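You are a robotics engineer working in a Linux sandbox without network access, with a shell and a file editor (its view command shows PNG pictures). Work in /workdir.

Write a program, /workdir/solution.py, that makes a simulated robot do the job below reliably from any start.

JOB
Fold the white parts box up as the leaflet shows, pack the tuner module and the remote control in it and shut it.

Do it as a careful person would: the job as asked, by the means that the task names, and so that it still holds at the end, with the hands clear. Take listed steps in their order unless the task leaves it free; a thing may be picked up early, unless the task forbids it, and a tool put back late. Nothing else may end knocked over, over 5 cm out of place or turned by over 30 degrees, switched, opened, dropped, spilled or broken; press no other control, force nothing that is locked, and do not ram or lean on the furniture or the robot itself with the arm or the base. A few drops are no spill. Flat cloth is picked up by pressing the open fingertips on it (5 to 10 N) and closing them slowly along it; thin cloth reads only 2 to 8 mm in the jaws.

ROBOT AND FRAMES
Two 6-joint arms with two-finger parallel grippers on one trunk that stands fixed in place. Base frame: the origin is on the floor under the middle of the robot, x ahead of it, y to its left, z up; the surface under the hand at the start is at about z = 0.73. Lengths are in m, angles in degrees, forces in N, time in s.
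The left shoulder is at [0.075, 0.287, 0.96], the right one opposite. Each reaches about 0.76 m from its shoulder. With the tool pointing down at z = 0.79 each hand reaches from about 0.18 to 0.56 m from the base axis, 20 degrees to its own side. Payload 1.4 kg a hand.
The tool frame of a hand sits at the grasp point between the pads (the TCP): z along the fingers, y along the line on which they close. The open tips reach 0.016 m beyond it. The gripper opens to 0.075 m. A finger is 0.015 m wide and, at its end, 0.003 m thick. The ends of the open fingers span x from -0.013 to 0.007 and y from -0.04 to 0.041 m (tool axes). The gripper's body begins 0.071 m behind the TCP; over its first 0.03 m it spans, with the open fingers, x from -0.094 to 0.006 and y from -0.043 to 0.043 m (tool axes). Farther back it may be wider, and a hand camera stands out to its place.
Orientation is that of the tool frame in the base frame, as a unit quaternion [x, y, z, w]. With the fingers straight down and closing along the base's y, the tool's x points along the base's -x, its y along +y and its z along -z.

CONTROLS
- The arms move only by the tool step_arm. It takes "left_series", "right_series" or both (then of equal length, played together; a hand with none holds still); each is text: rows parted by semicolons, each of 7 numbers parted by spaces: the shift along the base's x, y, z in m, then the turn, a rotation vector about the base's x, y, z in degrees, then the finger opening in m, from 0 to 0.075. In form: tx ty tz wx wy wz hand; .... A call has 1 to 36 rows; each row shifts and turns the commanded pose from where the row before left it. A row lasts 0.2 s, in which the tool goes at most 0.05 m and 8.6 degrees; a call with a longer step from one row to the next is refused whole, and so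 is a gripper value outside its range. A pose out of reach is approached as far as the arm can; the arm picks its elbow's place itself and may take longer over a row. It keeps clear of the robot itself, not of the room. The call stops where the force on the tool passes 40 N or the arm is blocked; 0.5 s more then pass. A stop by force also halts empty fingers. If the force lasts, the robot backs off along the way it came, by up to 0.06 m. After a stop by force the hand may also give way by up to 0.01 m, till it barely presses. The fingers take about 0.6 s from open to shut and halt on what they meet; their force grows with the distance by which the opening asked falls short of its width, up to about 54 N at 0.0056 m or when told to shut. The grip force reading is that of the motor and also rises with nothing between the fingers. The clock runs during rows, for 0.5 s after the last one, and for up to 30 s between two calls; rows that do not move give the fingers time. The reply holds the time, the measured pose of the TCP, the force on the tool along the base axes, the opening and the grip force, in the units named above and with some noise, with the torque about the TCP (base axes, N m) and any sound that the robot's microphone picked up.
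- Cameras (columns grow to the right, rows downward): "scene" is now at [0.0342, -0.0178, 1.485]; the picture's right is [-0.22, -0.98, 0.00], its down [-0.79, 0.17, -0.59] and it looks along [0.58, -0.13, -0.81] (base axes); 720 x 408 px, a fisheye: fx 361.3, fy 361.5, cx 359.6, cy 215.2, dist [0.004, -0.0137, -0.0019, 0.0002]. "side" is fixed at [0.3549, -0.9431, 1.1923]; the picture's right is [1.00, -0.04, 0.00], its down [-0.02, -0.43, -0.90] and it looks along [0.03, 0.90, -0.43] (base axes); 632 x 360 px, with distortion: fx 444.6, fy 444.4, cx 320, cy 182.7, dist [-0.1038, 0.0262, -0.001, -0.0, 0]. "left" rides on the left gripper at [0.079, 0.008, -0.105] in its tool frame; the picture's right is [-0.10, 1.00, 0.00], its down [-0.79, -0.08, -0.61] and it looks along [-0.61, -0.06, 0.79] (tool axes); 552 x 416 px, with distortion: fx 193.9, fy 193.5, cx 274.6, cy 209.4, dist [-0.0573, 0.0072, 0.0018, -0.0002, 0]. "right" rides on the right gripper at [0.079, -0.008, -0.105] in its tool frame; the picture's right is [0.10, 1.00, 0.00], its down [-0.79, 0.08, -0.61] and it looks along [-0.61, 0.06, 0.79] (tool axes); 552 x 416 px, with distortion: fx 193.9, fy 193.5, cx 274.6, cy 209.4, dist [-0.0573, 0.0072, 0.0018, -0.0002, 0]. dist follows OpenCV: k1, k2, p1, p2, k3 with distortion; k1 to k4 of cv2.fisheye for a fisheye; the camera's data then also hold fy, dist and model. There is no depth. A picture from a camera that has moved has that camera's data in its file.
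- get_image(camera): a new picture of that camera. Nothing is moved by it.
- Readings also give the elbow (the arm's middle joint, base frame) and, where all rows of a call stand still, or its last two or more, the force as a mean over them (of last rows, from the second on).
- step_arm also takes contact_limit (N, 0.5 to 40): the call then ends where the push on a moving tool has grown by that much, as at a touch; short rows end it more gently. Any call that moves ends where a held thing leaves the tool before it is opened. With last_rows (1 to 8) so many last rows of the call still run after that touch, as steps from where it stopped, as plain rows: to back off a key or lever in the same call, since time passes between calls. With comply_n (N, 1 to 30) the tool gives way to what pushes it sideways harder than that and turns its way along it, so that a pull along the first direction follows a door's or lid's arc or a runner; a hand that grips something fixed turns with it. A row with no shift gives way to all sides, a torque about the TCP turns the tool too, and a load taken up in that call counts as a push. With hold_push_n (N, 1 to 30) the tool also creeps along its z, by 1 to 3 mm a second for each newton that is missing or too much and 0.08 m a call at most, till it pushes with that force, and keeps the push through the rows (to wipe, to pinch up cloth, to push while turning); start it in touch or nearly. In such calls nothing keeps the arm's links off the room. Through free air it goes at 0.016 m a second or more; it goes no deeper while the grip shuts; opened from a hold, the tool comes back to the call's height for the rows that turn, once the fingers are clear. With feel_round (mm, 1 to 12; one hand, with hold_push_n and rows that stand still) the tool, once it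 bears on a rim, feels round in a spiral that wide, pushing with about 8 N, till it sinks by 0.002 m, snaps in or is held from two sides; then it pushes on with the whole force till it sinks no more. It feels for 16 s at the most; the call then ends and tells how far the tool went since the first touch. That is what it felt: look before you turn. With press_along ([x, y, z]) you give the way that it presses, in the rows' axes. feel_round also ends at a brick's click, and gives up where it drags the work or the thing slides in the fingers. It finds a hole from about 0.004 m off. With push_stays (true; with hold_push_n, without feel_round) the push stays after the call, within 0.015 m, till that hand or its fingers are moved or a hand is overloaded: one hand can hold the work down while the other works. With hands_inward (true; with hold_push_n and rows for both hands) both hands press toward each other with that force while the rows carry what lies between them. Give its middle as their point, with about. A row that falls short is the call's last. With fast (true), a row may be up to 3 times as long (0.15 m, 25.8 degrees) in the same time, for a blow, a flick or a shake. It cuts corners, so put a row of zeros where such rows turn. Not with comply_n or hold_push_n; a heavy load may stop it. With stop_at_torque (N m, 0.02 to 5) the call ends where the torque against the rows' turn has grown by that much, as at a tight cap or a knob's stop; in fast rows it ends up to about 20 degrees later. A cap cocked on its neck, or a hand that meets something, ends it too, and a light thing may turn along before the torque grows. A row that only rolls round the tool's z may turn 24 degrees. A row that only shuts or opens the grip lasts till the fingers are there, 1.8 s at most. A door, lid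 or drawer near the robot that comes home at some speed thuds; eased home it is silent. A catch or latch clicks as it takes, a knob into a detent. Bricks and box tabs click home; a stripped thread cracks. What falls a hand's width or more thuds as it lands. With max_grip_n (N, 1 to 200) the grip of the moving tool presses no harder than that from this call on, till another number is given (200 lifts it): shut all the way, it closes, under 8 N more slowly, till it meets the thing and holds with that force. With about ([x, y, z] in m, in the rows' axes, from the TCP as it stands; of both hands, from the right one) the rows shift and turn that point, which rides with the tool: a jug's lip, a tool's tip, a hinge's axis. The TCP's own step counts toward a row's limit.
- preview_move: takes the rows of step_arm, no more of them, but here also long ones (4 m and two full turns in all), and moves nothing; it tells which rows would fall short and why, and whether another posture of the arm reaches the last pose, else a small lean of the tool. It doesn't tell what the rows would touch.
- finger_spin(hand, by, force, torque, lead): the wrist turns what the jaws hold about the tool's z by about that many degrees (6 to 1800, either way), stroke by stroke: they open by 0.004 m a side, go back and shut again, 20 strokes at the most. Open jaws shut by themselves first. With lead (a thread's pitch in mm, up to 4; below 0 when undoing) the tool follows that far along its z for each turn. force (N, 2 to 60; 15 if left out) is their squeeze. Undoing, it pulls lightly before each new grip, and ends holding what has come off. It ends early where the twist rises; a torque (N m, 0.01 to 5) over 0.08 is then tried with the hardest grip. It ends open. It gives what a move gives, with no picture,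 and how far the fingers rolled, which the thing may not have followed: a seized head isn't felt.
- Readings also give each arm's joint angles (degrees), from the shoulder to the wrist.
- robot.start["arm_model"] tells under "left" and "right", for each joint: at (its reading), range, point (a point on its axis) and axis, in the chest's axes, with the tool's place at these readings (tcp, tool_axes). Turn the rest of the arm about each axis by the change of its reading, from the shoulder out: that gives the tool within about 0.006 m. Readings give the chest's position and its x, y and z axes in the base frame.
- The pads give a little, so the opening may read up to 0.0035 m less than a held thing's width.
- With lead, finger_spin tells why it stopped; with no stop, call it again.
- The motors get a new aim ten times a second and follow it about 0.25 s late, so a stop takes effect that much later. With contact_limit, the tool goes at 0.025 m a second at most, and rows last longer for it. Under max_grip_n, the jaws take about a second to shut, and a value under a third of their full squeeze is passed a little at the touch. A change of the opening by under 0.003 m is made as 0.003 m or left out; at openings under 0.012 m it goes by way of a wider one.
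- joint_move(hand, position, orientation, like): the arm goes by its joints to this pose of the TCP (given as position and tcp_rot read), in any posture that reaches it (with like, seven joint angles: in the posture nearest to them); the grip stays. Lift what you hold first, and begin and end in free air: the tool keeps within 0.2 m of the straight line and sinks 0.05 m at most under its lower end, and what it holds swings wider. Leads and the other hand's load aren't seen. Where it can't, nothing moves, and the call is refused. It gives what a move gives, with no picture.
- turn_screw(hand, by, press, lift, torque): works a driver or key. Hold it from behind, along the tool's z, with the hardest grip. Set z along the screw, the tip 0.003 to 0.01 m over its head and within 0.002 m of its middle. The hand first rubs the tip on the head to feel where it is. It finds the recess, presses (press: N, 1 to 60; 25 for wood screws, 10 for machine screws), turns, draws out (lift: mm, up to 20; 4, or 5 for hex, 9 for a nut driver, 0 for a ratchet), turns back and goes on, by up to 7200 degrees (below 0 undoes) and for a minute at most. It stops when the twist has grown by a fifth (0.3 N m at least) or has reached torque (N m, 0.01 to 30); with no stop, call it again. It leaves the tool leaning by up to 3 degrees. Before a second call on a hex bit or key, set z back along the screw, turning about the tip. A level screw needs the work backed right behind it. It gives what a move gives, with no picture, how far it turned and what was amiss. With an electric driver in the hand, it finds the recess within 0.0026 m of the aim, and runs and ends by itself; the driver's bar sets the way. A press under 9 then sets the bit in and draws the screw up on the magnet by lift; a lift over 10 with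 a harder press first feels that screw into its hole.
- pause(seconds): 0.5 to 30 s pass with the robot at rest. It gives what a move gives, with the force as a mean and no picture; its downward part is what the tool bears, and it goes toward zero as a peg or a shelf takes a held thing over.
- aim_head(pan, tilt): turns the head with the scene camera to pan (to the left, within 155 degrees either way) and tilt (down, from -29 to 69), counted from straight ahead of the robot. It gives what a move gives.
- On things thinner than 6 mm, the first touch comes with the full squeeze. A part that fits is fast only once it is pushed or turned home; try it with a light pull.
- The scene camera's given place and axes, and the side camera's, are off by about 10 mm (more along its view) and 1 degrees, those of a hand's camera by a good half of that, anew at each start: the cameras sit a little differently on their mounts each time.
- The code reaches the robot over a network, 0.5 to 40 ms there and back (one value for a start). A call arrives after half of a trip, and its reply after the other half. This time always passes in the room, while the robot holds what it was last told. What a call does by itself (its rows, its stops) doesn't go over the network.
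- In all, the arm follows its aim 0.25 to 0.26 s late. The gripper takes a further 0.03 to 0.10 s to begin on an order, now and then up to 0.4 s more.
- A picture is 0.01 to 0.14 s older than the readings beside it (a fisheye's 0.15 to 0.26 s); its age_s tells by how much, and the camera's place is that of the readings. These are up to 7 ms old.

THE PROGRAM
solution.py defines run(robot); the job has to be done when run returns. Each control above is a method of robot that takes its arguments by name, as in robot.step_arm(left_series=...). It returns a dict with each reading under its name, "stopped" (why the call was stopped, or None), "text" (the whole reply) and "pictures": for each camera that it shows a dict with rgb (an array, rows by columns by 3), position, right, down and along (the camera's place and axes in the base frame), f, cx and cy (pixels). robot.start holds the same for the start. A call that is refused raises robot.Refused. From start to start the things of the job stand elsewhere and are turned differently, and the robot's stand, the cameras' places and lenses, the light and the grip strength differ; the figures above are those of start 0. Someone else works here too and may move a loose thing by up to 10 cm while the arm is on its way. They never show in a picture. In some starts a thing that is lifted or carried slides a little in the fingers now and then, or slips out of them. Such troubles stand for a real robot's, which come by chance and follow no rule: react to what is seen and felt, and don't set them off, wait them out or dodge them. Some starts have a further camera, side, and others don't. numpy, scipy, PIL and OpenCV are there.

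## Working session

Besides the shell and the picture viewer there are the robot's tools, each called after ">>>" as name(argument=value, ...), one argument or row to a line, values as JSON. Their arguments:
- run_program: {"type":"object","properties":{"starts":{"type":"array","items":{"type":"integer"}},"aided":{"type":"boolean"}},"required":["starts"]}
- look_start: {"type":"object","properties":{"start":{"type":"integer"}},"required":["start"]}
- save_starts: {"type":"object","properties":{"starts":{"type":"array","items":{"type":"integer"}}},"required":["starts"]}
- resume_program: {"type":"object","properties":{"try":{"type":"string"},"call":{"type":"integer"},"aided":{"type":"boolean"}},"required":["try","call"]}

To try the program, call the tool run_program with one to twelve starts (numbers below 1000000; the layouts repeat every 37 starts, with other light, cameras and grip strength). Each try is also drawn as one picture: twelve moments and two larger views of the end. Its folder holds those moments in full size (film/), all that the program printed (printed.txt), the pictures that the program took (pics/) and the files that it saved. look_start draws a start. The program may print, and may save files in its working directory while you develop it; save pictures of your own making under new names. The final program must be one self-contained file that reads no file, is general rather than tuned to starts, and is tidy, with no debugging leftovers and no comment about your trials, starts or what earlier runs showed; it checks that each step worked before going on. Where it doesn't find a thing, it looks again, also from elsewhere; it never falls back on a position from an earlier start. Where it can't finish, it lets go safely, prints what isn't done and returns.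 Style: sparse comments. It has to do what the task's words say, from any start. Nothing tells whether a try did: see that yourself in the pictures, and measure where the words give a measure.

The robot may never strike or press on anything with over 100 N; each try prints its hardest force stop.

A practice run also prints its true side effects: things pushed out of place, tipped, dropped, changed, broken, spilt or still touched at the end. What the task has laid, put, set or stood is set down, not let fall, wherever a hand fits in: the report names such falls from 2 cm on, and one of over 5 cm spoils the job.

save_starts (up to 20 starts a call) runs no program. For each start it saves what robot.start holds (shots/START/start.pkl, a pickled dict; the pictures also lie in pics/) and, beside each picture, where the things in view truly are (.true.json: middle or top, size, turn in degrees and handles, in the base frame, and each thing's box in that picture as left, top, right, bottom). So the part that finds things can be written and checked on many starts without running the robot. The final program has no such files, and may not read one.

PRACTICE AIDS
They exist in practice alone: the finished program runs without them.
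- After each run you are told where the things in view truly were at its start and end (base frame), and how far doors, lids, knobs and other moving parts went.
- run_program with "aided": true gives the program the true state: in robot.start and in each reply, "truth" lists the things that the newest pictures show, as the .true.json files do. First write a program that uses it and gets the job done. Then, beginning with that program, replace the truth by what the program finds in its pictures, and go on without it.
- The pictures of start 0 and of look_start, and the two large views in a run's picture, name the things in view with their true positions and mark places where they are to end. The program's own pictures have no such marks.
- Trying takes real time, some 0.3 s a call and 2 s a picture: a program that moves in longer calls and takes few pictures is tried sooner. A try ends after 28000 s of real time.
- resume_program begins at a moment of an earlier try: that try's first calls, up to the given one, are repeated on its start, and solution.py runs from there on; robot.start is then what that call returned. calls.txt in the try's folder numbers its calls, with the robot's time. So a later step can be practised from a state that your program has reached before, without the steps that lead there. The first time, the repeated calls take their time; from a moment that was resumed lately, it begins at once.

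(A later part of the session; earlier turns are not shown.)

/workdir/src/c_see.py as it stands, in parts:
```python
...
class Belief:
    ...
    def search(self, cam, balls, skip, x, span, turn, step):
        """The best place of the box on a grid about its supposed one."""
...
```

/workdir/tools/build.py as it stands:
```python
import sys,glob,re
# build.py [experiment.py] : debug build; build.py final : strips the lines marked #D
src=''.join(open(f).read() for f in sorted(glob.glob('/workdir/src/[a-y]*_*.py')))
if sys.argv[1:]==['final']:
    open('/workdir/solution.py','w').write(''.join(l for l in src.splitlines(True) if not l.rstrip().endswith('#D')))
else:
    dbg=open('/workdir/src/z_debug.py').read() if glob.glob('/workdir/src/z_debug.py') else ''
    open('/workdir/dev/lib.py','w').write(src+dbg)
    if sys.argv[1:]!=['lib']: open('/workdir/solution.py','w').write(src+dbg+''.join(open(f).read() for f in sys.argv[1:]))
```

```bash
cd /workdir; cat > /tmp/split.py <<'E'
import re,glob,sys
for f in sorted(glob.glob('runs/0[6-9]*/log.txt')):
    A={}; key=None; out=[]
    for l in open(f):
        m=re.search(r'== bend the top of the front wall (\(.*?\))',l)
        if m: key=m.group(1)
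        if '|' in l:
            for n,v in re.findall(r'\b(top|inner|front) (-?\d+)',l.split('|',1)[1]): A[n]=int(v)
        if 'inset 6' in l: out.append('p%d/%d'%(A.get('top',0),A.get('inner',0)))
        if ' entry ' in l: out.append('E z%s'%l.split('tip')[1].split()[2])
        if ' rolled ' in l: out.append('R%d/%d/%d'%(A.get('front',0),A.get('top',0),A.get('inner',0)))
        if 'did not click' in l: out.append('FAIL')
    if out: print(f.split('/')[1],key,*out[:14])
E
python /tmp/split.py | tail -100
```

```text
061_start37 (left, 0, 1, 25) p6/0 p9/0 p12/0 p12/0 E z6 R88/77/85
061_start41 (right, 0, -1, 25) p6/-2 p9/-2 p11/-2 p11/-2 p11/-2 p11/-2 p11/-2 E z6 R89/96/64
061_start55 (left, 0, 1, 25) p6/2 p9/4 E z4 R89/97/64
061_start71 (right, 0, -1, 25) p6/-2 p9/-2 p11/-2 p11/-2 E z6 R89/96/64
063_start37 (left, 0, 1, 25) p6/-2 p9/-2 p11/-2 p11/-2 E z6 R89/96/66
063_start49 (left, 0, 1, 25) p5/4 p7/7 E z6 R89/97/64
063_start50 (left, 15, 1, 12) p6/-2 p9/-2 p11/-2 p11/-2 E z6 R89/96/65
063_start55 (left, 0, 1, 25) p6/3 p8/6 E z6 R89/97/64
063_start63 (left, 0, 1, 25) p6/4 p7/4 E z6 R89/96/65
063_start68 (left, 0, -1, 25) p3/0 p6/2 p9/2 E z6 R89/96/64
063_start71 (right, 0, -1, 25) p6/0 p9/0 p11/0 p11/0 E z6 R89/94/68
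064_start47 (left, 0, 1, 25) p5/4 p5/6 E z5 R0/14/6 FAIL E z62 R0/14/6 FAIL E z56 R0/14/6 FAIL E z47 R0/14/6 FAIL
065_start75 (left, 0, 1, 25) p6/2 p8/4 E z6 R89/97/64
065_start77 (left, 0, 1, 25) p3/7 p3/10 E z5 R89/59/106 FAIL E z62 R88/48/106 FAIL E z66 R69/31/88 FAIL E z68 R64/35/85 FAIL
065_start79 (left, 0, 1, 25) p5/4 p7/7 E z6 R90/38/115 FAIL E z60 R75/36/79 FAIL E z67 R69/32/87 FAIL E z68 R68/33/85 FAIL
065_start80 (left, 0, 1, 25) p6/3 p8/3 E z8 R89/96/64
065_start81 (left, 0, 1, 25) p6/0 p9/0 p11/0 p11/0 p11/0 E z6 R89/96/64
065_start82 (left, 15, 1, 12) p6/0 p10/0 p10/0 E z6 R89/42/112 FAIL E z68 R65/37/82 FAIL E z68 R52/37/83 FAIL E z69 R64/36/82
065_start84 (left, 0, 1, 25) p4/4 p5/8 E z7 R89/96/66
065_start88 (right, 0, -1, 25) p6/2 p9/4 E z6 R89/97/64
065_start89 (left, 0, 1, 25) p3/6 p3/6 p3/10 E z5 R90/39/123 FAIL E z59 R65/21/64 FAIL E z71 R15/20/19 FAIL E z53 R23/50/114
075_start114 (left, 0, 1, 25) p4/6 p4/8 E z4 R89/97/64
075_start116 (left, 0, 1, 25) p5/4 p5/4 p5/6 E z5 R89/97/64
075_start119 (left, 15, 1, 12) p5/2 p8/4 E z6 R89/97/64
075_start120 (left, 0, 1, 25) p4/5 p4/7 E z6 R89/97/64
076_start127 (left, 0, 1, 25) p6/2 p8/4 E z7 R89/97/64
076_start128 (left, 0, 1, 25) p5/2 p8/4 E z6 R89/96/64
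076_start131 (left, 0, 1, 25) p6/0 p9/0 p11/0 p11/0 p11/0 p11/0 E z7 R89/94/68
076_start132 (left, 0, 1, 25) p5/4 p6/7 E z6 R89/96/65
076_start133 (left, 0, 1, 25) p6/-2 p8/-2 p10/-2 p10/-2 p12/-2 E z6 R89/96/64
076_start135 (left, 0, 1, 25) p5/4 p8/6 E z6 R89/96/65
076_start136 (right, 0, -1, 25) p6/0 p9/0 p11/0 p11/0 E z6 R89/95/66
076_start139 (right, 0, -1, 25) p6/-2 p8/-2 p11/-2 p11/-2 E z6 R89/97/64
076_start140 (left, 0, 1, 25) p5/4 p8/6 E z9 R89/96/64
076_start141 (left, 0, 1, 25) p3/6 p5/9 E z6 R89/96/65
076_start143 (left, 0, 1, 25) p5/4 p7/6 E z5 R89/97/64
080_start181 (left, 0, -1, 25) p5/0 p8/4 E z7 R89/97/64
080_start183 (right, -15, -1, 12) p7/0 p8/0 p11/0 p11/0 p11/0 p11/0 E z7 R0/11/0 FAIL
082_start183 None p0/0 p3/4 p3/8
083_start185 (left, 0, 1, 25) p4/5 p4/8 E z6 R89/95/66
083_start198 (left, 15, 1, 12) p2/0 p6/2 p6/7 E z6 R89/96/65
083_start199 (right, 0, -1, 25) p4/2 p7/4 p7/4 E z5 R89/96/65
083_start200 (left, 0, 1, 25) p3/6 p3/8 E z5 R89/97/64
083_start203 (left, 0, 1, 25) p4/3 p7/6 E z5 R89/96/64
083_start208 (right, 0, -1, 25) p4/4 p6/7 E z5 R89/95/66
083_start211 (left, 0, 1, 25) p3/4 p3/7 E z6 R89/96/65
083_start212 (right, 0, -1, 25) p4/3 p7/6 E z5 R89/96/65
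083_start216 (right, 0, -1, 25) p0/0 p0/0 p0/0 p4/3 p5/6 E z4 R89/97/64
083_start218 (left, 0, -1, 25) p4/2 p6/6 E z5 R89/96/64
083_start219 (right, 0, -1, 25) p2/0 p5/5 p5/5 E z6 R89/96/64
083_start220 (right, -15, -1, 12) p0/7 p0/11 E z8 R0/0/11 FAIL E z6 R90/38/124 FAIL E z66 R63/36/83 FAIL E z66 R60/36/83 FAIL
```

```bash
cd /workdir; cat src/d_rig.py; cat /tmp/m.py; ls runs/083_start220 | tr '\n' ' '
```

```text
# ---------------------------------------------------------------- moving

LOOKOUT = vec(-10, -23, 100, 78, 86, -9)


class Way:
    """The pose of a point that rides on the tool, the opening, and the force and torque to exert there."""

    def __init__(self, p, R, tip=ZERO, opening=OPEN, force=ZERO, torque=ZERO):
        self.p, self.R, self.tip, self.opening, self.force, self.torque = p, R, tip, opening, force, torque

    def but(self, **changes):
        return Way(**{**vars(self), **changes})

    def moved(self, shift):
        return self.but(p=self.p + shift)

    def at(self, tip):
        shift = self.R @ (tip - self.tip)
        return self.but(p=self.p + shift, tip=tip, torque=self.torque - np.cross(shift, self.force))


def line(a, b, count=None):
    a = a.at(b.tip)
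    turn = rotvec(b.R @ a.R.T)
    count = count or int(max(norm(b.p - a.p) / 30, norm(turn) / 7, norm(b.force - a.force) / 4)) + 1
    return [b.but(p=a.p + (b.p - a.p) * t, R=rot(turn * t) @ a.R, force=a.force + (b.force - a.force) * t,
                  torque=a.torque + (b.torque - a.torque) * t) for t in np.arange(1, count + 1) / count]


def through(*ways):
    return [way for a, b in zip(ways, ways[1:]) for way in line(a, b)]


def raised(hand, q, height):
    """The posture with the wrist lifted till the hand is above this height."""
    q, pitch = q.copy(), q[1:4].sum()
    for _ in range(12):
        points, axes, p, R = chain(hand, q)
        balls = hand_balls(p, R, OPEN)
        short = np.clip(height - (balls[:, 2] - balls[:, 3]).min(), 0, 40)
        if short < 1:
            break
        moves = np.radians(np.cross(axes[1], points[3] - points[1:3]))
        step = np.linalg.solve([moves @ np.cross(axes[1], Z), moves[:, 2]], [0, short])
        q[1:3] += step if q[2] + step[1] > 30 else (short / moves[0, 2], 0)
        q[3] = np.clip(pitch - q[1] - q[2], LOW[3] + 4, HIGH[3] - 4)
    return q


class Arm:
    """The joints are springs with friction, so each command lies beyond its aim by the load and the friction."""

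    def __init__(self, hand, belief, reply):
        self.hand, self.belief = hand, belief
        self.read(reply)
        self.command, self.way = self.pose, Way(*self.pose)
        self.park = inverse(hand, vec(300, 340 if hand == 'left' else -340, 940), DOWN)

    def read(self, reply):
        self.pose = (vec(*reply[self.hand + '_position']) * 1000,
                     Rotation.from_quat(reply[self.hand + '_tcp_rot']).as_matrix())
        self.q, self.width = inverse(self.hand, *self.pose), reply[self.hand + '_grip_width'] * 1000

    @property
    def error(self):
        return self.belief.x[SLOTS[self.hand]]

    def here(self):
        return Way(*forward(self.hand, self.q + self.error), opening=self.way.opening).at(self.way.tip)

    def balls(self):
        return arm_balls(self.hand, self.q + self.error, self.width)

    def joints(self, way):
        return inverse(self.hand, way.p - way.R @ way.tip, way.R) - self.error

    def strain(self, q, way):
        if not (way.force.any() or way.torque.any()):
            return 0
        return jacobian(self.hand, q, way.tip).T @ np.r_[way.force, way.torque] / STIFFNESS

    def commands(self, ways):
        last, drag = self.q, np.clip((inverse(self.hand, *self.command) - self.q) / FRICTION, -1, 1)
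        for way in ways:
            q = np.clip(self.joints(way), LOW, HIGH)
            p, R = forward(self.hand, q + self.error)
            if norm(p + R @ way.tip - way.p) > 20:
                raise Trouble(f'the {self.hand} hand does not reach its aim')
            last, drag = q, np.clip(drag + (q - last) / 0.1, -1, 1)
            yield forward(self.hand, np.clip(q + FRICTION * drag + self.strain(q, way), LOW + 0.5, HIGH - 0.5))

    def route(self, goal, height, swing):
        """Up, across by the joints with the shoulder swung so far outward, and down."""
        first, last = self.q + self.error, self.joints(goal) + self.error
        a, b = raised(self.hand, first, height), raised(self.hand, last, height)
        stops = [a, *(np.r_[min(q[0], max(a[0], b[0]) - swing), q[1:]] for q in (a, b)), b]
        across = [raised(self.hand, q, height) for u, v in zip(stops, stops[1:])
                  for q in np.linspace(u, v, int(abs(v - u).max() / 3) + 2)[1:]]
        ways = [self.here().at(ZERO)]
        for k, q in enumerate([*np.linspace(first, a, 8), *across, *np.linspace(b, last, 8)]):
            way = Way(*forward(self.hand, q), opening=self.way.opening if k < 8 else goal.opening)
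            if norm(way.p - ways[-1].p) > 24 or norm(rotvec(way.R @ ways[-1].R.T)) > 4.5:
                ways.append(way)
        return ways[1:] + [goal]


class Rig:
    def __init__(self, robot):
        self.robot, self.reply, self.heard = robot, robot.start, ''
        self.table, self.carrying, self.failed = None, None, set()
        self.belief = Belief({hand: fit_mount(robot.start['pictures'][hand], hand) for hand in HANDS})
        self.arms = {hand: Arm(hand, self.belief, robot.start) for hand in HANDS}

    @property
    def box(self):
        return self.belief.shape()

    def call(self, control, **arguments):
        try:
            reply = getattr(self.robot, control)(**arguments)
        except self.robot.Refused as refusal:
            raise Trouble(f'{control} was refused: {refusal}') from None
        if 'left_position' in reply:
            self.reply = reply
            self.heard += ''.join(re.findall('heard:.*', reply['text']))
            for arm in self.arms.values():
                arm.read(reply)
        return reply

    def attempt(self, paths, **options):
        """Plays the ways of one or both hands. Returns why they were cut short, if they were, and what is left."""
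        count = max(map(len, paths.values()))
        paths = {hand: list(ways) + [ways[-1]] * (count - len(ways)) for hand, ways in paths.items()}
        poses = {hand: [self.arms[hand].command, *self.arms[hand].commands(ways)] for hand, ways in paths.items()}
        rows, aims, stop, reached = {hand: [] for hand in paths}, [], None, count - 1
        for k in range(count):
            steps = {hand: (p[k + 1][0] - p[k][0], rotvec(p[k + 1][1] @ p[k][1].T)) for hand, p in poses.items()}
            parts = int(max(max(norm(shift) / 48, norm(turn) / 8.4) for shift, turn in steps.values())) + 1
            aims += [k] * parts
            for hand, (shift, turn) in steps.items():
                row = *shift / parts / 1000, *turn / parts, np.clip(paths[hand][k].opening, 0, OPEN) / 1000
                rows[hand] += [' '.join(f'{v:.6f}' for v in row)] * parts
        for i in range(0, len(aims), 36):
            reply = self.call('step_arm', **{hand + '_series': ';'.join(rows[hand][i:i + 36]) for hand in rows}, **options)
            stop = reply['stopped'] or 'out of reach' in reply['text'] and 'out of reach'
            if stop:
                row = re.search(r'row (\d+)', stop)
                reached = aims[min(i + (int(row[1]) - 1 if row else 0), len(aims) - 1)]
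                break
        for hand in paths:
            arm = self.arms[hand]
            arm.command, arm.way = poses[hand][-1], paths[hand][-1]
            if stop:
                arm.way = arm.here().but(opening=arm.width)
        if stop == 'out of reach':
            for hand in paths:
                self.rest(hand)
        elif stop:
            for arm in self.arms.values():
                arm.command = arm.pose
        return stop, {hand: ways[reached:] for hand, ways in paths.items()}

    def play(self, paths, **options):
        """Card that springs off the pads is reported as a lost load. With nothing carried, the move goes on."""
        for _ in range(5):
            stop, paths = self.attempt(paths, **options)
            if not stop:
                return
            if 'left the tool' not in stop or self.carrying:
                break
            for hand, arm in self.arms.items():
                if arm.way.force.any():
                    self.attempt({hand: line(arm.way.but(force=ZERO), arm.way)})
        raise Trouble(f'a move was cut short: {stop}')

    def go(self, hand, *ways, **options):
        self.play({hand: through(self.arms[hand].way, *ways)}, **options)

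    def rest(self, hand):
        """Ties the command to the pose that the arm has, as rows only ever add to it."""
        arm = self.arms[hand]
        p, R = arm.pose
        self.call('joint_move', hand=hand, position=list(p / 1000), orientation=list(Rotation.from_matrix(R).as_quat()),
                  like=list(self.reply[hand + '_joint angles']))
        arm.command, arm.way = (p, R), arm.here()

    def clear_route(self, hand, goal):
        """A route over the box, and the least distance that it keeps from the other arm."""
        arm, obstacle, found = self.arms[hand], self.arms[other(hand)].balls(), []
        for swing in (0, 8, 16):
            ways = arm.route(goal, max(self.box.cloud()[:, 2].max(), TABLE + 55) + 30, swing)
            room = min(gap(arm_balls(hand, arm.joints(way) + arm.error, way.opening), obstacle) for way in ways)
            found.append((ways, room - swing / 4))
            if room > 15:
                break
        return max(found, key=lambda f: f[1])

    def travel(self, goals):
        """Takes hands to these ways, or to their parking places where there is none. Near hands go in turn."""
        paths, rooms = {}, {}
        for hand, goal in goals.items():
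            arm = self.arms[hand]
            goal = goal or Way(*forward(hand, arm.park + arm.error))
            if abs(arm.joints(goal) - arm.q).max() > 2 or abs(goal.opening - arm.way.opening) > 1:
                paths[hand], rooms[hand] = self.clear_route(hand, goal)
                note_route(self, hand, paths[hand])  #D
        if len(paths) > 1 and min(rooms.values()) < 25:
            for hand in sorted(rooms, key=rooms.get, reverse=True):
                self.travel({hand: goals[hand]})
        elif paths:
            self.play(paths)

    def park(self, *hands):
        self.travel(dict.fromkeys(hands or HANDS))

    def picture(self, name):
        return Camera(self.call('get_image', camera=name)['pictures'][name])

    def blockers(self, name):
        return np.concatenate([np.delete(arm.balls(), np.s_[BARE:len(HAND)], 0) if hand == name
                               else arm.balls() * (1, 1, 1, 1.2) for hand, arm in self.arms.items()])

    def shot(self, name):
        return name, self.picture(name), self.arms[name].q if name in HANDS else None, self.blockers(name)

    def glance(self, shot, *efforts, **options):
        found = self.belief.update(*shot, *efforts, **options)
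        for arm in self.arms.values():
            if not arm.way.force.any():
                arm.way = arm.here()
        return found

    def look(self, hand, unsure=None):
        """Brings the belief up to date by the camera of a hand that is in free air, and in doubt by the head's too."""
        self.rest(hand)
        shot, before = self.shot(hand), self.box
        found = self.glance(shot, least=0.58)
        if unsure and not found:
            self.belief.expect(unsure, before.angles[unsure], 15)
            found = self.glance(shot, least=0.58)
        if not found:
            seen = self.glance(self.shot('scene'), FAR, least=0.5)
            if not self.glance(shot, least=0.42) and not seen:
                raise Trouble('the box is not where it was')
        self.compare(before, 45)

    def watch(self):
        """Makes sure by the head's camera that the box has stayed."""
        before = self.box
        self.glance(self.shot('scene'), FAR, least=0.5)
        self.compare(before, 15)

    def compare(self, before, most):
        if norm(self.box.origin - before.origin) > most or abs(self.box.yaw - before.yaw) > most / 3:
            raise Trouble('the box has moved')

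    def approach(self, hand, way):
        self.travel({hand: way})
        self.look(hand)

    def stand_back(self, pan=0):
        """Clears the head's view of the table."""
        self.travel({hand: Way(*forward(hand, LOOKOUT)) for hand in HANDS})
        self.call('aim_head', pan=pan, tilt=55)
        self.call('pause', seconds=0.5)
import sys; sys.path.insert(0,'/workdir/dev')
from lib import *
import glob
run=sys.argv[1]; ims=[]
for n in sys.argv[2:]:
    f=glob.glob('runs/%s/p_%03d_*.pkl'%(run,int(n)))[0]; P=load(f); im=cv2.resize(P['cam'].rgb[...,::-1],(480,360)).copy()
    cv2.putText(im,f.split('/')[-1][2:-4],(4,16),0,0.5,(0,255,255),1); ims.append(im)
while len(ims)%3 and len(ims)>3: ims.append(ims[0]*0)
cv2.imwrite('view/m.png',np.vstack([np.hstack(ims[i:i+3]) for i in range(0,len(ims),3)]))
calls.txt film film.png log.txt p_004_scene.pkl p_006_left.pkl p_007_right.pkl p_010_right.pkl p_015_right.pkl p_019_left.pkl p_024_left.pkl p_026_left.pkl p_031_left.pkl p_034_left.pkl p_037_left.pkl p_043_left.pkl p_046_left.pkl p_052_left.pkl p_055_left.pkl p_061_left.pkl p_065_right.pkl p_069_left.pkl p_077_left.pkl p_081_right.pkl p_085_left.pkl p_088_left.pkl p_094_left.pkl p_097_left.pkl p_103_left.pkl p_106_left.pkl p_112_left.pkl p_115_left.pkl p_121_left.pkl p_125_right.pkl p_129_left.pkl p_148_left.pkl p_152_right.pkl p_156_left.pkl p_160_right.pkl p_168_right.pkl p_174_right.pkl p_178_left.pkl p_186_left.pkl p_194_left.pkl p_198_right.pkl p_206_right.pkl p_212_right.pkl p_216_left.pkl p_224_left.pkl p_231_right.pkl p_234_right.pkl p_242_right.pkl p_245_right.pkl p_252_right.pkl p_256_left.pkl p_260_right.pkl p_276_scene.pkl p_280_left.pkl p_284_right.pkl p_312_scene.pkl p_316_left.pkl p_320_right.pkl p_336_scene.pkl p_340_left.pkl p_344_right.pkl p_360_scene.pkl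 p_364_left.pkl p_368_right.pkl p_396_scene.pkl p_400_left.pkl p_404_right.pkl p_405_scene.pkl p_421_scene.pkl p_425_left.pkl p_429_right.pkl p_445_scene.pkl pics printed.txt solution.py st table.pkl 
```

```bash
cd /workdir; cat src/c_see.py
```

```text
# ---------------------------------------------------------------- seeing

class Camera:
    def __init__(self, picture):
        self.rgb = np.asarray(picture['rgb'])
        self.develop()
        self.p = vec(*picture['position']) * 1000
        self.R = self.square([picture[k] for k in ('right', 'down', 'along')])
        self.f, self.centre = vec(picture['f'], picture.get('fy', picture['f'])), vec(picture['cx'], picture['cy'])
        self.k = vec(*picture.get('dist', [0] * 5))
        self.fisheye = picture.get('model') == 'fisheye'

    def develop(self):
        self.red, green, self.blue = cv2.split(cv2.GaussianBlur(self.rgb.astype(np.float32), (0, 0), 0.7))
        self.grey = (self.red + green + self.blue) / 3
        self.light = np.log(self.grey + 8)
        self.warmth = (self.red - self.blue) / (self.red + self.blue + 10)

    @staticmethod
    def square(axes):
        u, _, v = np.linalg.svd(np.array(axes, float).T)
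        return u @ v

    def placed(self, p, R):
        cam = copy.copy(self)
        cam.p, cam.R = p, R
        return cam

    def shifted(self, x):
        return self.placed(self.p + self.R @ x[:3], self.R @ rot(x[3:]))

    def project(self, points):
        x, y, z = np.moveaxis((points - self.p) @ self.R, -1, 0)
        k = self.k
        if self.fisheye:
            r = np.hypot(x, y) + 1e-9
            t = np.arctan2(r, z)
            scale = t * np.polyval([*k[3::-1], 1], t * t) / r
            u, v = x * scale, y * scale
        else:
            z = np.maximum(z, 0.1)
            x, y = x / z, y / z
            r = np.minimum(x * x + y * y, 5.0)
            scale = 1 + r * (k[0] + r * (k[1] + r * k[4]))
            u = x * scale + 2 * k[2] * x * y + k[3] * (r + 2 * x * x)
            v = y * scale + k[2] * (r + 2 * y * y) + 2 * k[3] * x * y
        return np.stack([u, v], -1) * self.f + self.centre

    def sees(self, points, border=4):
        size = np.array(self.rgb.shape[1::-1])
        view, at = points - self.p, self.project(points)
        ahead = view @ self.R[:, 2] > 0.35 * norm(view, axis=-1)
        return ahead & (at > border).all(-1) & (at < size - 1 - border).all(-1)

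    def across(self, points, along):
        """Where edges lie in the picture, the normals there, and their pixels per mm."""
        at = self.project(points)
        t = self.project(points + along) - at
        size = norm(t, axis=-1) + 1e-9
        return at, t[:, ::-1] * (-1, 1) / size[:, None], size


def sample(image, at):
    return map_coordinates(image, [at[..., 1], at[..., 0]], order=1, mode='nearest')


def peak(slopes, scores, steps):
    i = np.clip(scores.argmax(1), 1, slopes.shape[1] - 2)
    rows = np.arange(len(i))
    a, b, c = slopes[rows, i - 1], slopes[rows, i], slopes[rows, i + 1]
    return scores[rows, i], steps[i] + 0.5 * np.clip(0.5 * (a - c) / np.minimum(a - 2 * b + c, -1e-6), -1, 1)


def hidden(eye, rays, far, balls):
    centres, found = balls[:, :3] - eye, np.zeros(len(rays), bool)
    grazing = np.sqrt(np.maximum(dot(centres, centres) - balls[:, 3] ** 2, 0))
    for i in range(0, len(rays), 4000):
        along = rays[i:i + 4000] @ centres.T
        found[i:i + 4000] = ((along > grazing) & (along < far[i:i + 4000, None])).any(1)
    return found


def fit_mount(picture, hand):
    """The pose of a hand's camera in its tool frame, from the edges of the open fingers."""
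    s = 1 if hand == 'left' else -1
    axes = [(-0.0975 * s, 0.9952, 0), (-0.787, -0.077 * s, -0.6121), (-0.6092, -0.0598 * s, 0.7908)]
    first = Camera(picture).placed(vec(79.4, s * 7.8, -104.9), Camera.square(axes))
    corners = np.array([(7.14, 18.78, -42), (6.15, 7.48, -12.32), (6.15, 2.74, 14.46), (6.15, 0, 14.46),
                        (-6.12, 0, 14.46), (-34.49, 0.78, -20)]) + Y * OPEN / 2
    spread = (np.linspace(0.1, 0.9, 12), np.linspace(0.15, 0.85, 10), [0.5] * 3, (0.35, 0.5, 0.65),
              np.linspace(0.1, 0.9, 12))
    edges = [((a + (b - a) * t) * (1, side, 1), side * (b - a) * (1, side, 1) / 100)
             for side in (1, -1) for a, b, ts in zip(corners, corners[1:], spread) for t in ts]
    points, along = map(np.array, zip(*edges))
    grey = first.grey
    soft = np.log(cv2.GaussianBlur(grey, (0, 0), 1.2) + 5)
    normals = first.across(points, along)[1]
    lateral = np.arange(-18, 18.1, 1.5)
    shifts = np.array(list(itertools.product(lateral, lateral, np.arange(-27, 27.1, 3))))
    at = first.project(points - (shifts @ first.R.T)[:, None])
    scores = np.clip(sample(soft, at + 2.5 * normals) - sample(soft, at - 2.5 * normals), -0.3, 0.6).mean(1)
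    x, sigma = np.r_[shifts[scores.argmax()], ZERO], np.repeat((6, 0.55), 3)
    for reach in (3, 2, 2):
        at, normals, _ = first.shifted(x).across(points, along)
        steps = np.arange(-reach - 1, reach + 1.01, 0.5)
        profile = sample(grey, at[:, None] + normals[:, None] * steps[:, None])
        slopes = profile[:, 2:] - profile[:, :-2]
        strength, offset = peak(slopes, slopes, steps[1:-1])
        seen, ok = at + normals * offset[:, None], strength > 6

        def misfit(x):
            return np.r_[dot(first.shifted(x).project(points) - seen, normals)[ok], x / sigma * 0.5]
        x = least_squares(misfit, x, loss='cauchy', f_scale=0.5, x_scale=sigma).x
    cam = first.shifted(x)
    return cam.p, cam.R


class Outline:
    """The edges of the white faces that a camera should see: against brown, or faintly against other faces."""

    def __init__(self, cam, shape, balls, table, skip=()):
        points, face = shape.on(RIM_PANEL, RIM), shape.R[RIM_PANEL, :, 2]
        out = np.einsum('nij,nj->ni', shape.R[RIM_PANEL], RIM_OUT)
        face = face * np.sign(dot(cam.p - points, face))[:, None]
        points = points + face * CARD / 2
        far = norm(points - cam.p, axis=1)
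        rays = (points - cam.p) / far[:, None]
        along = np.cross(face, out)
        beside = np.cross(rays, along)
        beside *= (np.sign(dot(beside, out)) / (norm(beside, axis=1) + 1e-9))[:, None]
        pixel = far / cam.f[0]
        i = np.flatnonzero(cam.sees(points) & (-dot(rays, face) * 40 > 4 * pixel) & (abs(dot(rays, along)) < 0.95))
        i = i[~hidden(cam.p, rays[i], far[i], balls) & ~np.isin(RIM_PANEL[i], [NAMES.index(name) for name in skip])]
        probes = rays[i] + beside[i] * vec(-2.5, 1, 4)[:, None, None] / cam.f[0]
        hits = shape.hits(cam.p, probes.reshape(-1, 3)).reshape(len(NAMES), 3, -1)
        hits[RIM_PANEL[i], :, np.arange(len(i))] = np.inf
        inside, close, outside = hits.min(0)
        ground = points[i, 0] + rays[i, 0] * (points[i, 2] - TABLE) / np.maximum(-rays[i, 2], 1e-6)
        free, shaded = np.isinf(close) & np.isinf(outside), (face[i, 2] < 0.3) & (dot(face, shape.R[RIM_PANEL, :, 2])[i] < 0)
        brown = free & (rays[i, 2] < -0.15) & (ground > table[0]) & (ground < table[1]) & (face[i, 2] > -0.3)
        brown |= RIM_CUT[i] & (-dot(rays[i], out[i]) * CARD > 2.2 * pixel[i])
        faint = RIM_CUT[i] & np.isfinite(outside) & (abs(dot(shape.R[hits[:, 2].argmin(0), :, 2], face[i])) < 0.8)
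        faint |= free & (points[i, 2] > TABLE + 8)
        brown &= ~(shaded & (points[i, 2] < TABLE + 8))
        keep = (np.minimum(inside, close) > far[i] - 3) & (brown | faint)
        i, self.brown = i[keep], brown[keep]
        self.points, self.panel, self.pixel = points[i], RIM_PANEL[i], pixel[i]
        self.at, normals, size = cam.across(self.points, along[i])
        self.normals = normals * np.sign(dot(normals, cam.project(self.points + beside[i]) - self.at))[:, None]
        self.weight = np.minimum(size * 6 / 5, 1) * np.where(self.brown, 1, 0.6)

    def contrast(self, cam, at, reach):
        """From -0.5 to 1, how much the picture looks like these edges at these places."""
        step = self.normals * np.reshape(reach, (-1, 1))
        warmer = (sample(cam.warmth, at + step) - sample(cam.warmth, at - step)) / 0.15
        inner, middle, outer = (sample(cam.light, at + step * t) for t in (-1, 0.3, 1))
        change = np.maximum(abs(outer - inner), np.minimum(inner, outer) - middle) / 0.15
        return np.clip(np.where(self.brown, warmer, change), -0.5, 1)

    def measure(self, cam, reach):
        """How far out from each place the edge lies in the picture, and whether it was found."""
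        steps = np.arange(-reach - 3, reach + 3.01, 0.5)
        at = self.at[:, None] + self.normals[:, None] * steps[:, None]
        red, blue, warmth, light = (sample(image, at) for image in (cam.red, cam.blue, cam.warmth, cam.light))
        browner = np.maximum(blue[:, :-2] - blue[:, 2:], 0.8 * (red[:, 2:] - red[:, :-2]))[:, 5:-5]
        slopes = np.where(self.brown[:, None], browner, 120 * abs(light[:, :-2] - light[:, 2:])[:, 5:-5])
        fits = np.where(self.brown[:, None], warmth[:, 9:-3] - warmth[:, 1:-11] > 0.05, reach <= 5)
        strength, offset = peak(slopes, slopes * fits, steps[6:-6])
        return offset + 0.28 * self.brown, (strength > 4) & (abs(offset) < reach)


SLOTS = {'left': slice(0, 6), 'right': slice(6, 12), 'scene': slice(12, 18), 'box': slice(18, 21)}
CREASES = slice(21, None)
DRIFT = vec(0.2, 0.2, 0.25, 0.45, 0.35, 0.35)
# Ways to fit a picture: how far the box may have moved, the grids to search, the reaches of the edge search.
NEAR = ((0, (), (8, 5, 3, 2)), (4, ((15, 4, 3),), (5, 3, 2)), (8, (), (30, 20, 12, 6, 3, 2)),
        (16, ((40, 8, 6), (8, 3, 2)), (14, 8, 5, 3, 2)))
FAR = (*NEAR[:2], NEAR[3], (60, ((120, 30, 12), (18, 8, 5), (6, 3, 2)), (8, 5, 3, 2)))
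ANYWHERE = [(100, ((span, 180, step), (24, 12, 6), (8, 3, 2)), (8, 5, 3, 2)) for span, step in ((165, 15), (220, 11))]


class Belief:
    """A Kalman filter over the errors of the joint readings and of the scene camera, the box's place
    and the angles of its creases."""

    def __init__(self, mounts):
        self.mounts, self.table = mounts, (180.0, 570.0)
        sigma = np.r_[[1, 1.5, 2, 2.5, 2, 2] * 2, 8, 8, 15, 1, 1, 1, 100, 100, 90, [0.3] * (len(NAMES) - 1)]
        self.x, self.P = np.zeros(len(sigma)), np.diag(sigma ** 2)
        self.x[SLOTS['box']] = 420, 60, 180

    def shape(self, x=None):
        x = self.x if x is None else x
        return Shape(*x[SLOTS['box']], dict(zip(NAMES[1:], x[CREASES])))

    def doubt(self, slot, sigma):
        i = np.arange(len(self.x))[slot]
        self.P[i, i] += np.square(sigma)

    def expect(self, name, angle, sigma):
        i = CREASES.start + NAMES.index(name) - 1
        self.P[i], self.P[:, i] = 0, 0
        self.x[i], self.P[i, i] = angle, sigma ** 2

    def camera(self, name, cam, q, x=None):
        error = (self.x if x is None else x)[SLOTS[name]]
        if name == 'scene':
            return cam.shifted(error)
        (p, R), (place, turn) = forward(name, q + error), self.mounts[name]
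        return cam.placed(p + R @ place, R @ turn)

    def search(self, cam, balls, skip, x, span, turn, step):
        """The best place of the box on a grid about its supposed one."""
        shape = self.shape(x)
        edge = Outline(cam, shape, balls, self.table, skip)
        line = np.arange(-(span // step), span // step + 1) * step
        shifts = np.array(list(itertools.product(line, line, [0])))
        normals, best = edge.normals, (-np.inf, None)
        for yaw in np.arange(-(turn // (step * 0.4)), turn // (step * 0.4) + 1) * step * 0.4:
            points = (edge.points - shape.origin) @ rot(Z * yaw).T + shape.origin
            if turn > 20:
                edge.normals = normals @ rot(Z * yaw)[:2, :2]
            reach = np.clip(0.9 * step / edge.pixel, 2, 12)
            scores = edge.contrast(cam, cam.project(points + shifts[:, None]), reach) @ edge.weight
            scores = scores / (edge.weight.sum() + 1) - 0.03 * (norm(shifts, axis=1) / span) ** 2
            if scores.max() > best[0]:
                best = scores.max(), (*shifts[scores.argmax(), :2], yaw)
        x[SLOTS['box']] += best[1]

    def evidence(self, cam, balls, x):
        """The edges that the picture bears out, less those that it doesn't. Unseen edges count for nothing."""
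        edge = Outline(cam, self.shape(x), balls, self.table)
        return (edge.contrast(cam, edge.at, np.clip(1.6 / edge.pixel, 1.5, 3)) - 0.4) @ edge.weight

    def scan(self, cam, balls, x, loose):
        """The best angles of some creases, which may be far from the expected ones, and how well they fit.
        A lone panel's edge can look alike at two angles, so its second best is given too."""
        for i in list(loose) * min(len(loose), 2):
            mean, sigma = self.x[i], self.P[i, i] ** 0.5
            low = -90 if 'ear' in loose[i] else -min(self.shape(x).angles['top'], 10) * (loose[i] == 'inner')
            high = mean + sigma * (3 if 'ear' in loose[i] or sigma > 16 else 1.5)
            angles, scores = np.arange(low, min(high, 130), 2.5), []
            for x[i] in angles:
                scores.append(self.evidence(cam, balls, x))
            rating = scores - np.minimum(0.5 * ((angles - mean) / sigma) ** 2, 2.5 if 'ear' in loose[i] else 4)
            k = rating.argmax()
            x[i] = angles[k]
        rival, apart = x.copy(), np.where(abs(angles - x[i]) > 15, rating, -np.inf)
        rival[i] = angles[apart.argmax()]
        return scores[k], [x, rival][:1 + (len(loose) == 1 and 'ear' not in loose[i] and apart.max() > rating[k] - 12)]

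    def slopes(self, name, cam, q, x, edge):
        shape = self.shape(x)
        pull = np.stack([dot(cam.project(edge.points + d * 0.1) - edge.at, edge.normals) for d in (X, Y, Z)], 1) * 10

        def turning(centres, axes):
            return np.radians(dot(np.cross(axes, edge.points[:, None] - centres), pull[:, None]))
        J = np.zeros((len(pull), len(x)))
        J[:, SLOTS['box']] = np.c_[pull[:, :2], turning(shape.origin[None], Z[None])]
        pivots, axes = (np.array([PANELS[n][k] for n in NAMES[1:]]) for k in (1, 2))
        panels = np.arange(1, len(NAMES))
        J[:, CREASES] = turning(shape.on(panels, pivots), np.einsum('nij,nj->ni', shape.R[1:], axes)) * HANGS[edge.panel]
        if name == 'scene':
            J[:, SLOTS[name]] = -np.c_[pull @ cam.R, turning(cam.p[None], cam.R.T)]
        else:
            J[:, SLOTS[name]] = -turning(*chain(name, q + x[SLOTS[name]])[:2])
        return J

    def refine(self, name, raw, q, balls, skip, x, reaches, moved):
        prior = self.P.copy()
        prior[SLOTS['box'], SLOTS['box']] += np.diag(vec(moved, moved, moved / 3) ** 2)
        prior = np.linalg.inv(prior)
        for reach in reaches:
            cam = self.camera(name, raw, q, x)
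            edge = Outline(cam, self.shape(x), balls, self.table, skip)
            offset, found = edge.measure(cam, reach)
            J, dx = self.slopes(name, cam, q, x, edge), np.zeros(len(x))
            for _ in range(5):
                misfit = offset - J @ dx
                w = found * edge.weight / (1 + (misfit / max(0.6, reach / 4)) ** 2) / 1.5 ** 2
                information = prior + J.T * w @ J
                dx = np.linalg.solve(information, J.T @ (w * offset) + prior @ (self.x - x))
            x = x + dx
        good = edge.weight[found & (abs(misfit) < 1.2)].sum()
        return good / (edge.weight.sum() + 15), x, np.linalg.inv(information), moved

    def update(self, name, raw, q, balls, efforts=NEAR, least=0.45):
        """Takes in a picture, unless too small a share of the box's edges is found in it."""
        if name in HANDS:
            self.doubt(SLOTS[name], DRIFT)
        self.doubt(CREASES, np.where(self.x[CREASES] > 5, 0.7, 0.05))
        loose = {i: panel for i, panel in enumerate(NAMES[1:], CREASES.start) if self.P[i, i] > 6.5 ** 2}
        skip, tries, before = [child for panel in loose.values() for child in family(panel)], [], self.x.copy()
        for moved, grids, reaches in efforts:
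            x = self.x.copy()
            for grid in grids:
                self.search(self.camera(name, raw, q), balls, skip, x, *grid)
            tries.append(self.refine(name, raw, q, balls, skip, x, reaches, moved))
            if tries[-1][0] > 0.7:
                break
        self.share, x, P, moved = max(tries, key=lambda t: t[0] - 0.01 * t[3] ** 0.5)
        if loose:
            starts = [x, np.where(np.isin(range(len(x)), list(loose)), 0, x)]
            starts = starts[:1 + (sum(self.P[i, i] > 20 ** 2 for i in loose) > 1)]
            tries = []
            for x in max((self.scan(self.camera(name, raw, q, x), balls, x, loose) for x in starts), key=lambda f: f[0])[1]:
                self.x[list(loose)] = x[list(loose)]
                tries.append(self.refine(name, raw, q, balls, (), x, (4, 3, 2), moved))
            first, rival = (self.evidence(self.camera(name, raw, q, tries[k][1]), balls, tries[k][1]) for k in (0, -1))
            self.share, x, P, _ = tries[-1] if tries[-1][0] > tries[0][0] + 0.05 and rival > first - 5 else tries[0]
        self.x, self.P = (x, P) if self.share > least else (before, self.P)
        return self.share > least

    def touch(self, hand, q, tip, height):
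        """Takes in that a fingertip rests on something of known height."""
        self.doubt(SLOTS[hand], 2 * DRIFT)
        q, slope = q + self.x[SLOTS[hand]], np.zeros(len(self.x))
        slope[SLOTS[hand]] = np.radians(jacobian(hand, q, tip)[2])
        (p, R), gain = forward(hand, q), self.P @ slope / (slope @ self.P @ slope + 1)
        self.x, self.P = self.x + gain * (height - (p + R @ tip)[2]), self.P - np.outer(gain, slope @ self.P)
```

```bash
cd /workdir; python tools/build.py lib; python /tmp/m.py 083_start220 234 245 252 260 284 320; grep -n "touch(" src/*.py; cat src/e_plan.py
```

```text
src/c_see.py:316:    def touch(self, hand, q, tip, height):
src/h_pack.py:106:            rig.belief.touch(hand, arm.q, here.tip + finger, TABLE)


# ---------------------------------------------------------------- choosing postures

class Option:
    """One way to do a step: the room that the arm takes for it, and its least margin (1 is ample)."""

    def __init__(self, rig, hand, key, ways, card, cost=0.0, passing=(), spare=0.0):
        self.hand, self.key = hand, tuple(key)
        self.cost = cost + 1.5 * ((hand, self.key) in rig.failed)
        self.margin, rooms = 1.2, []
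        arm, upper = rig.arms[hand], np.s_[len(HAND):len(HAND) + 5]
        for way in ways:
            q = arm.joints(way)
            aim = q + arm.strain(q, way)
            self.limit((np.minimum(q, aim) - LOW) / 10, (HIGH - np.maximum(q, aim)) / 10, (min(q[2], aim[2]) - 30) / 20)
            if self.margin < 0:
                self.margin -= 1
                break
            balls = arm_balls(hand, q + arm.error, way.opening)
            gripper = balls[:len(HAND)]
            self.limit(chest_gap(np.delete(balls, upper, 0)) / 20,
                       (rig.table.room(balls[:, :3]) - balls[:, 3]) / 15,
                       (gripper[:, 2] - gripper[:, 3] - TABLE - 3)[HAND[:, 2] < -30] / 10)
            if len(card):
                self.limit((cdist(balls[:, :3], card).min(1) - balls[:, 3] - spare) / 12)
            if way.force[2] < -8:
                self.limit((way.p[0] - rig.table.edge - 8) / 15)
            rooms.append(balls)
            if way.force.any():
                # The robot keeps its commanded pose clear of itself, and takes a far one for being blocked.
                aimed = arm_balls(hand, aim, way.opening)
                aimed[BARE:len(HAND), 3] -= 10
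                rooms.append(np.delete(aimed, upper, 0))
                (p, R), (far, turned) = forward(hand, q), forward(hand, aim)
                stretch = max(norm(far - p) / 130, norm(rotvec(turned @ R.T)) / 23.5)
                self.limit(chest_gap(np.delete(aimed, np.s_[BARE:upper.stop], 0)) / 20,
                           ((1.7 if way in passing else 1) - stretch) / 0.2)
        self.room = np.concatenate(rooms) if self.margin > -1 else None

    def limit(self, *margins):
        self.margin = min(self.margin, *map(np.min, margins))

    @property
    def worth(self):
        return 3 * min(self.margin, 1) - self.cost


def best(options):
    """The margin of the best option, and the option."""
    option = max(options, key=lambda option: option.worth - 9 * (option.margin < 0))
    return option.margin, option


def best_pair(workers, holders):
    """The worth and margin of the best two options that keep the arms apart, and the two."""
    workers, holders = (sorted((o for o in options if o.margin > -1), key=lambda o: -o.worth)
                        for options in (workers, holders))
    found = (-np.inf, -9, None, None)
    for a in workers:
        for b in holders:
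            if min(a.worth - b.cost, b.worth - a.cost) > found[0]:
                margin = min(a.margin, b.margin, gap(a.room, b.room) / 25, 1)
                found = max(found, (3 * margin - a.cost - b.cost - 9 * (margin < 0), margin, a, b), key=lambda f: f[0])
    return found


def holding(box, key, push=0.0):
    """Shut fingers that press on a spot of the box."""
    spot, toward, tilt, camera = key
    return Way(box.point(*spot), attitude(toward + camera, toward, tilt), TIP, 0.0, -Z * push)


def holders(rig, box, hand, spots, card, push=18):
    side = 1 if hand == 'left' else -1
    keys = itertools.product(spots, side * vec(50, 90, 130), (10, 25, 40), (0, -45, 45, -90, 90))
    return [Option(rig, hand, key, [holding(box, key, push)], card, key[2] / 100 + spots.index(key[0]) * 0.03) for key in keys]


def with_holder(rig, box, workers, spots, card):
    """The best of these options together with a hold by the other hand."""
    found = [(-np.inf, -9, None, None)]
    for hand in HANDS:
        own = [option for option in workers if option.hand == hand and option.margin > 0]
        if own:
            found.append(best_pair(own, holders(rig, box, other(hand), spots, card)))
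    return max(found, key=lambda f: f[0])[1:]


def hold(rig, option, push=18):
    hand, key = option.hand, option.key
    rig.approach(hand, holding(rig.box, key).moved(Z * 75))
    way = holding(rig.box, key)
    rig.go(hand, way.moved(Z * 6), way.moved(Z * 2), way, way.but(force=-Z * push))


def release(rig, hand):
    way = rig.arms[hand].way.but(force=ZERO, torque=ZERO)
    up = -way.R[:, 2]
    rig.go(hand, way, way.moved(Z * 8), way.moved(Z * 8 + up * 70))
```

View /workdir/view/m.png

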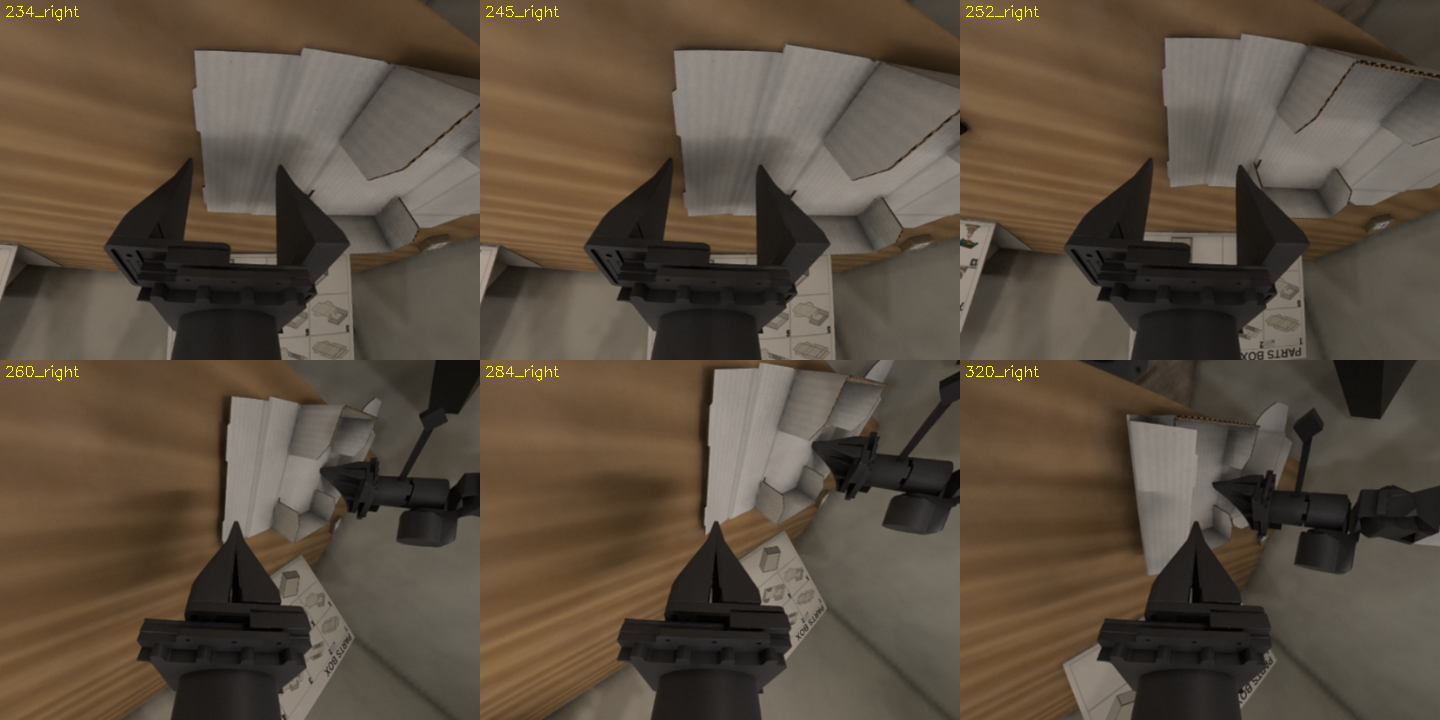

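```bash
cd /workdir; sed -n 1,160p src/a_arm.py | grep -n -A14 -E "^def (attitude|azimuth|gap)"; for f in runs/07[56]*/log.txt runs/083*/log.txt; do echo -n "$(grep -c ' rocked ' $f) "; done; echo; cat tools/ed.py; cat exp/e.py
```

```text
50:def azimuth(v):
51-    return np.degrees(np.arctan2(v[1], v[0]))
52-
53-
54-def wrap(a):
55-    return (a + 180) % 360 - 180
56-
57-
58-def dot(a, b):
59-    return (a * b).sum(-1)
60-
61-
62-def other(hand):
63-    return HANDS[hand == 'left']
64-
--
149:def gap(a, b):
150-    return (cdist(a[:, :3], b[:, :3]) - a[:, 3:] - b[:, 3]).min()
151-
152-
153-def chest_gap(balls):
154-    ahead, off = balls[:, 0] - 180, np.maximum(820 - balls[:, 2], balls[:, 2] - 890)
155-    return (np.hypot(np.maximum(ahead, 0), np.maximum(off, 0)) - balls[:, 3]).min()
156-
157-
158:def attitude(camera, toward=0, tilt=0):
159-    """Fingers down, the camera's side toward one azimuth and the hand's top tilted toward another."""
160-    return rot(rot(Z * toward) @ Y * tilt) @ rot(Z * (camera + 180)) @ DOWN
3 4 4 4 5 3 0 3 4 5 3 5 4 4 3 3 4 4 3 3 4 4 3 5 4 5 4 24 
import glob
def sub(*pairs):
    """Replace in whichever source file has the text; all must match exactly once before anything is written."""
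    S={f:open(f).read() for f in glob.glob('/workdir/src/*.py')}
    for a,b in pairs:
        hits=[f for f,s in S.items() if a in s]
        assert len(hits)==1 and S[hits[0]].count(a)==1,(hits,a)
        S[hits[0]]=S[hits[0]].replace(a,b)
    for f,s in S.items(): open(f,'w').write(s)
def run(robot):
    sys.stdout = open('log.txt', 'w', buffering=1)
    import types; sys.modules.setdefault(Rig.__module__, types.SimpleNamespace(**globals()))
    rig = Rig.__new__(Rig); rig.robot, rig.reply, rig.heard, rig.table, rig.carrying, rig.failed = robot, robot.start, '', None, None, set()
    rig.belief = load('/tmp/079_start183.pkl')[0]; rig.belief.expect('top', 0, 0.3); rig.belief.expect('inner', 0, 0.3)
    rig.arms = {h: Arm(h, rig.belief, robot.start) for h in HANDS}; take_truth(robot.start)
    hand, name, key = 'right', 'top', (-15, -1, 12)
    arm = rig.arms[hand]; box, edge = rig.box, EDGES[name]
    arm.way = pinching(box, edge, key, inset_for(edge, 0), -2.5, OPEN, 22, -500)
    q = arm.joints(arm.way); arm.command = forward(hand, q + arm.strain(q, arm.way) + FRICTION * np.sign(arm.strain(q, arm.way)))
    play = Rig.play; c = Rig.call
    def skip(*a, **k): Rig.play = play
    def loud(rig, control, **k):
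        r = c(rig, control, **k); print(control, 'g', rig.reply['right_grip_width'], rig.reply['right_grip_force'], D.angles['top'], D.angles['inner'], D.angles['front']); return r
    Rig.play, Rig.call = skip, loud
    pinch(rig, hand, name, key, 17, 28); rig.look(hand); print(angle_of(rig.box, 'top'))
    for k in range(3):
        if angle_of(rig.box, 'top') >= 10: break
        def hover(height): return pinching(rig.box, edge, key, inset_for(edge, angle_of(rig.box, name)), height=height)
        rig.go(hand, hover(70), hover(14)); rig.look(hand); rig.go(hand, hover(8))
        pinch(rig, hand, name, key, 17, 28); rig.look(hand); print(angle_of(rig.box, 'top'))
```

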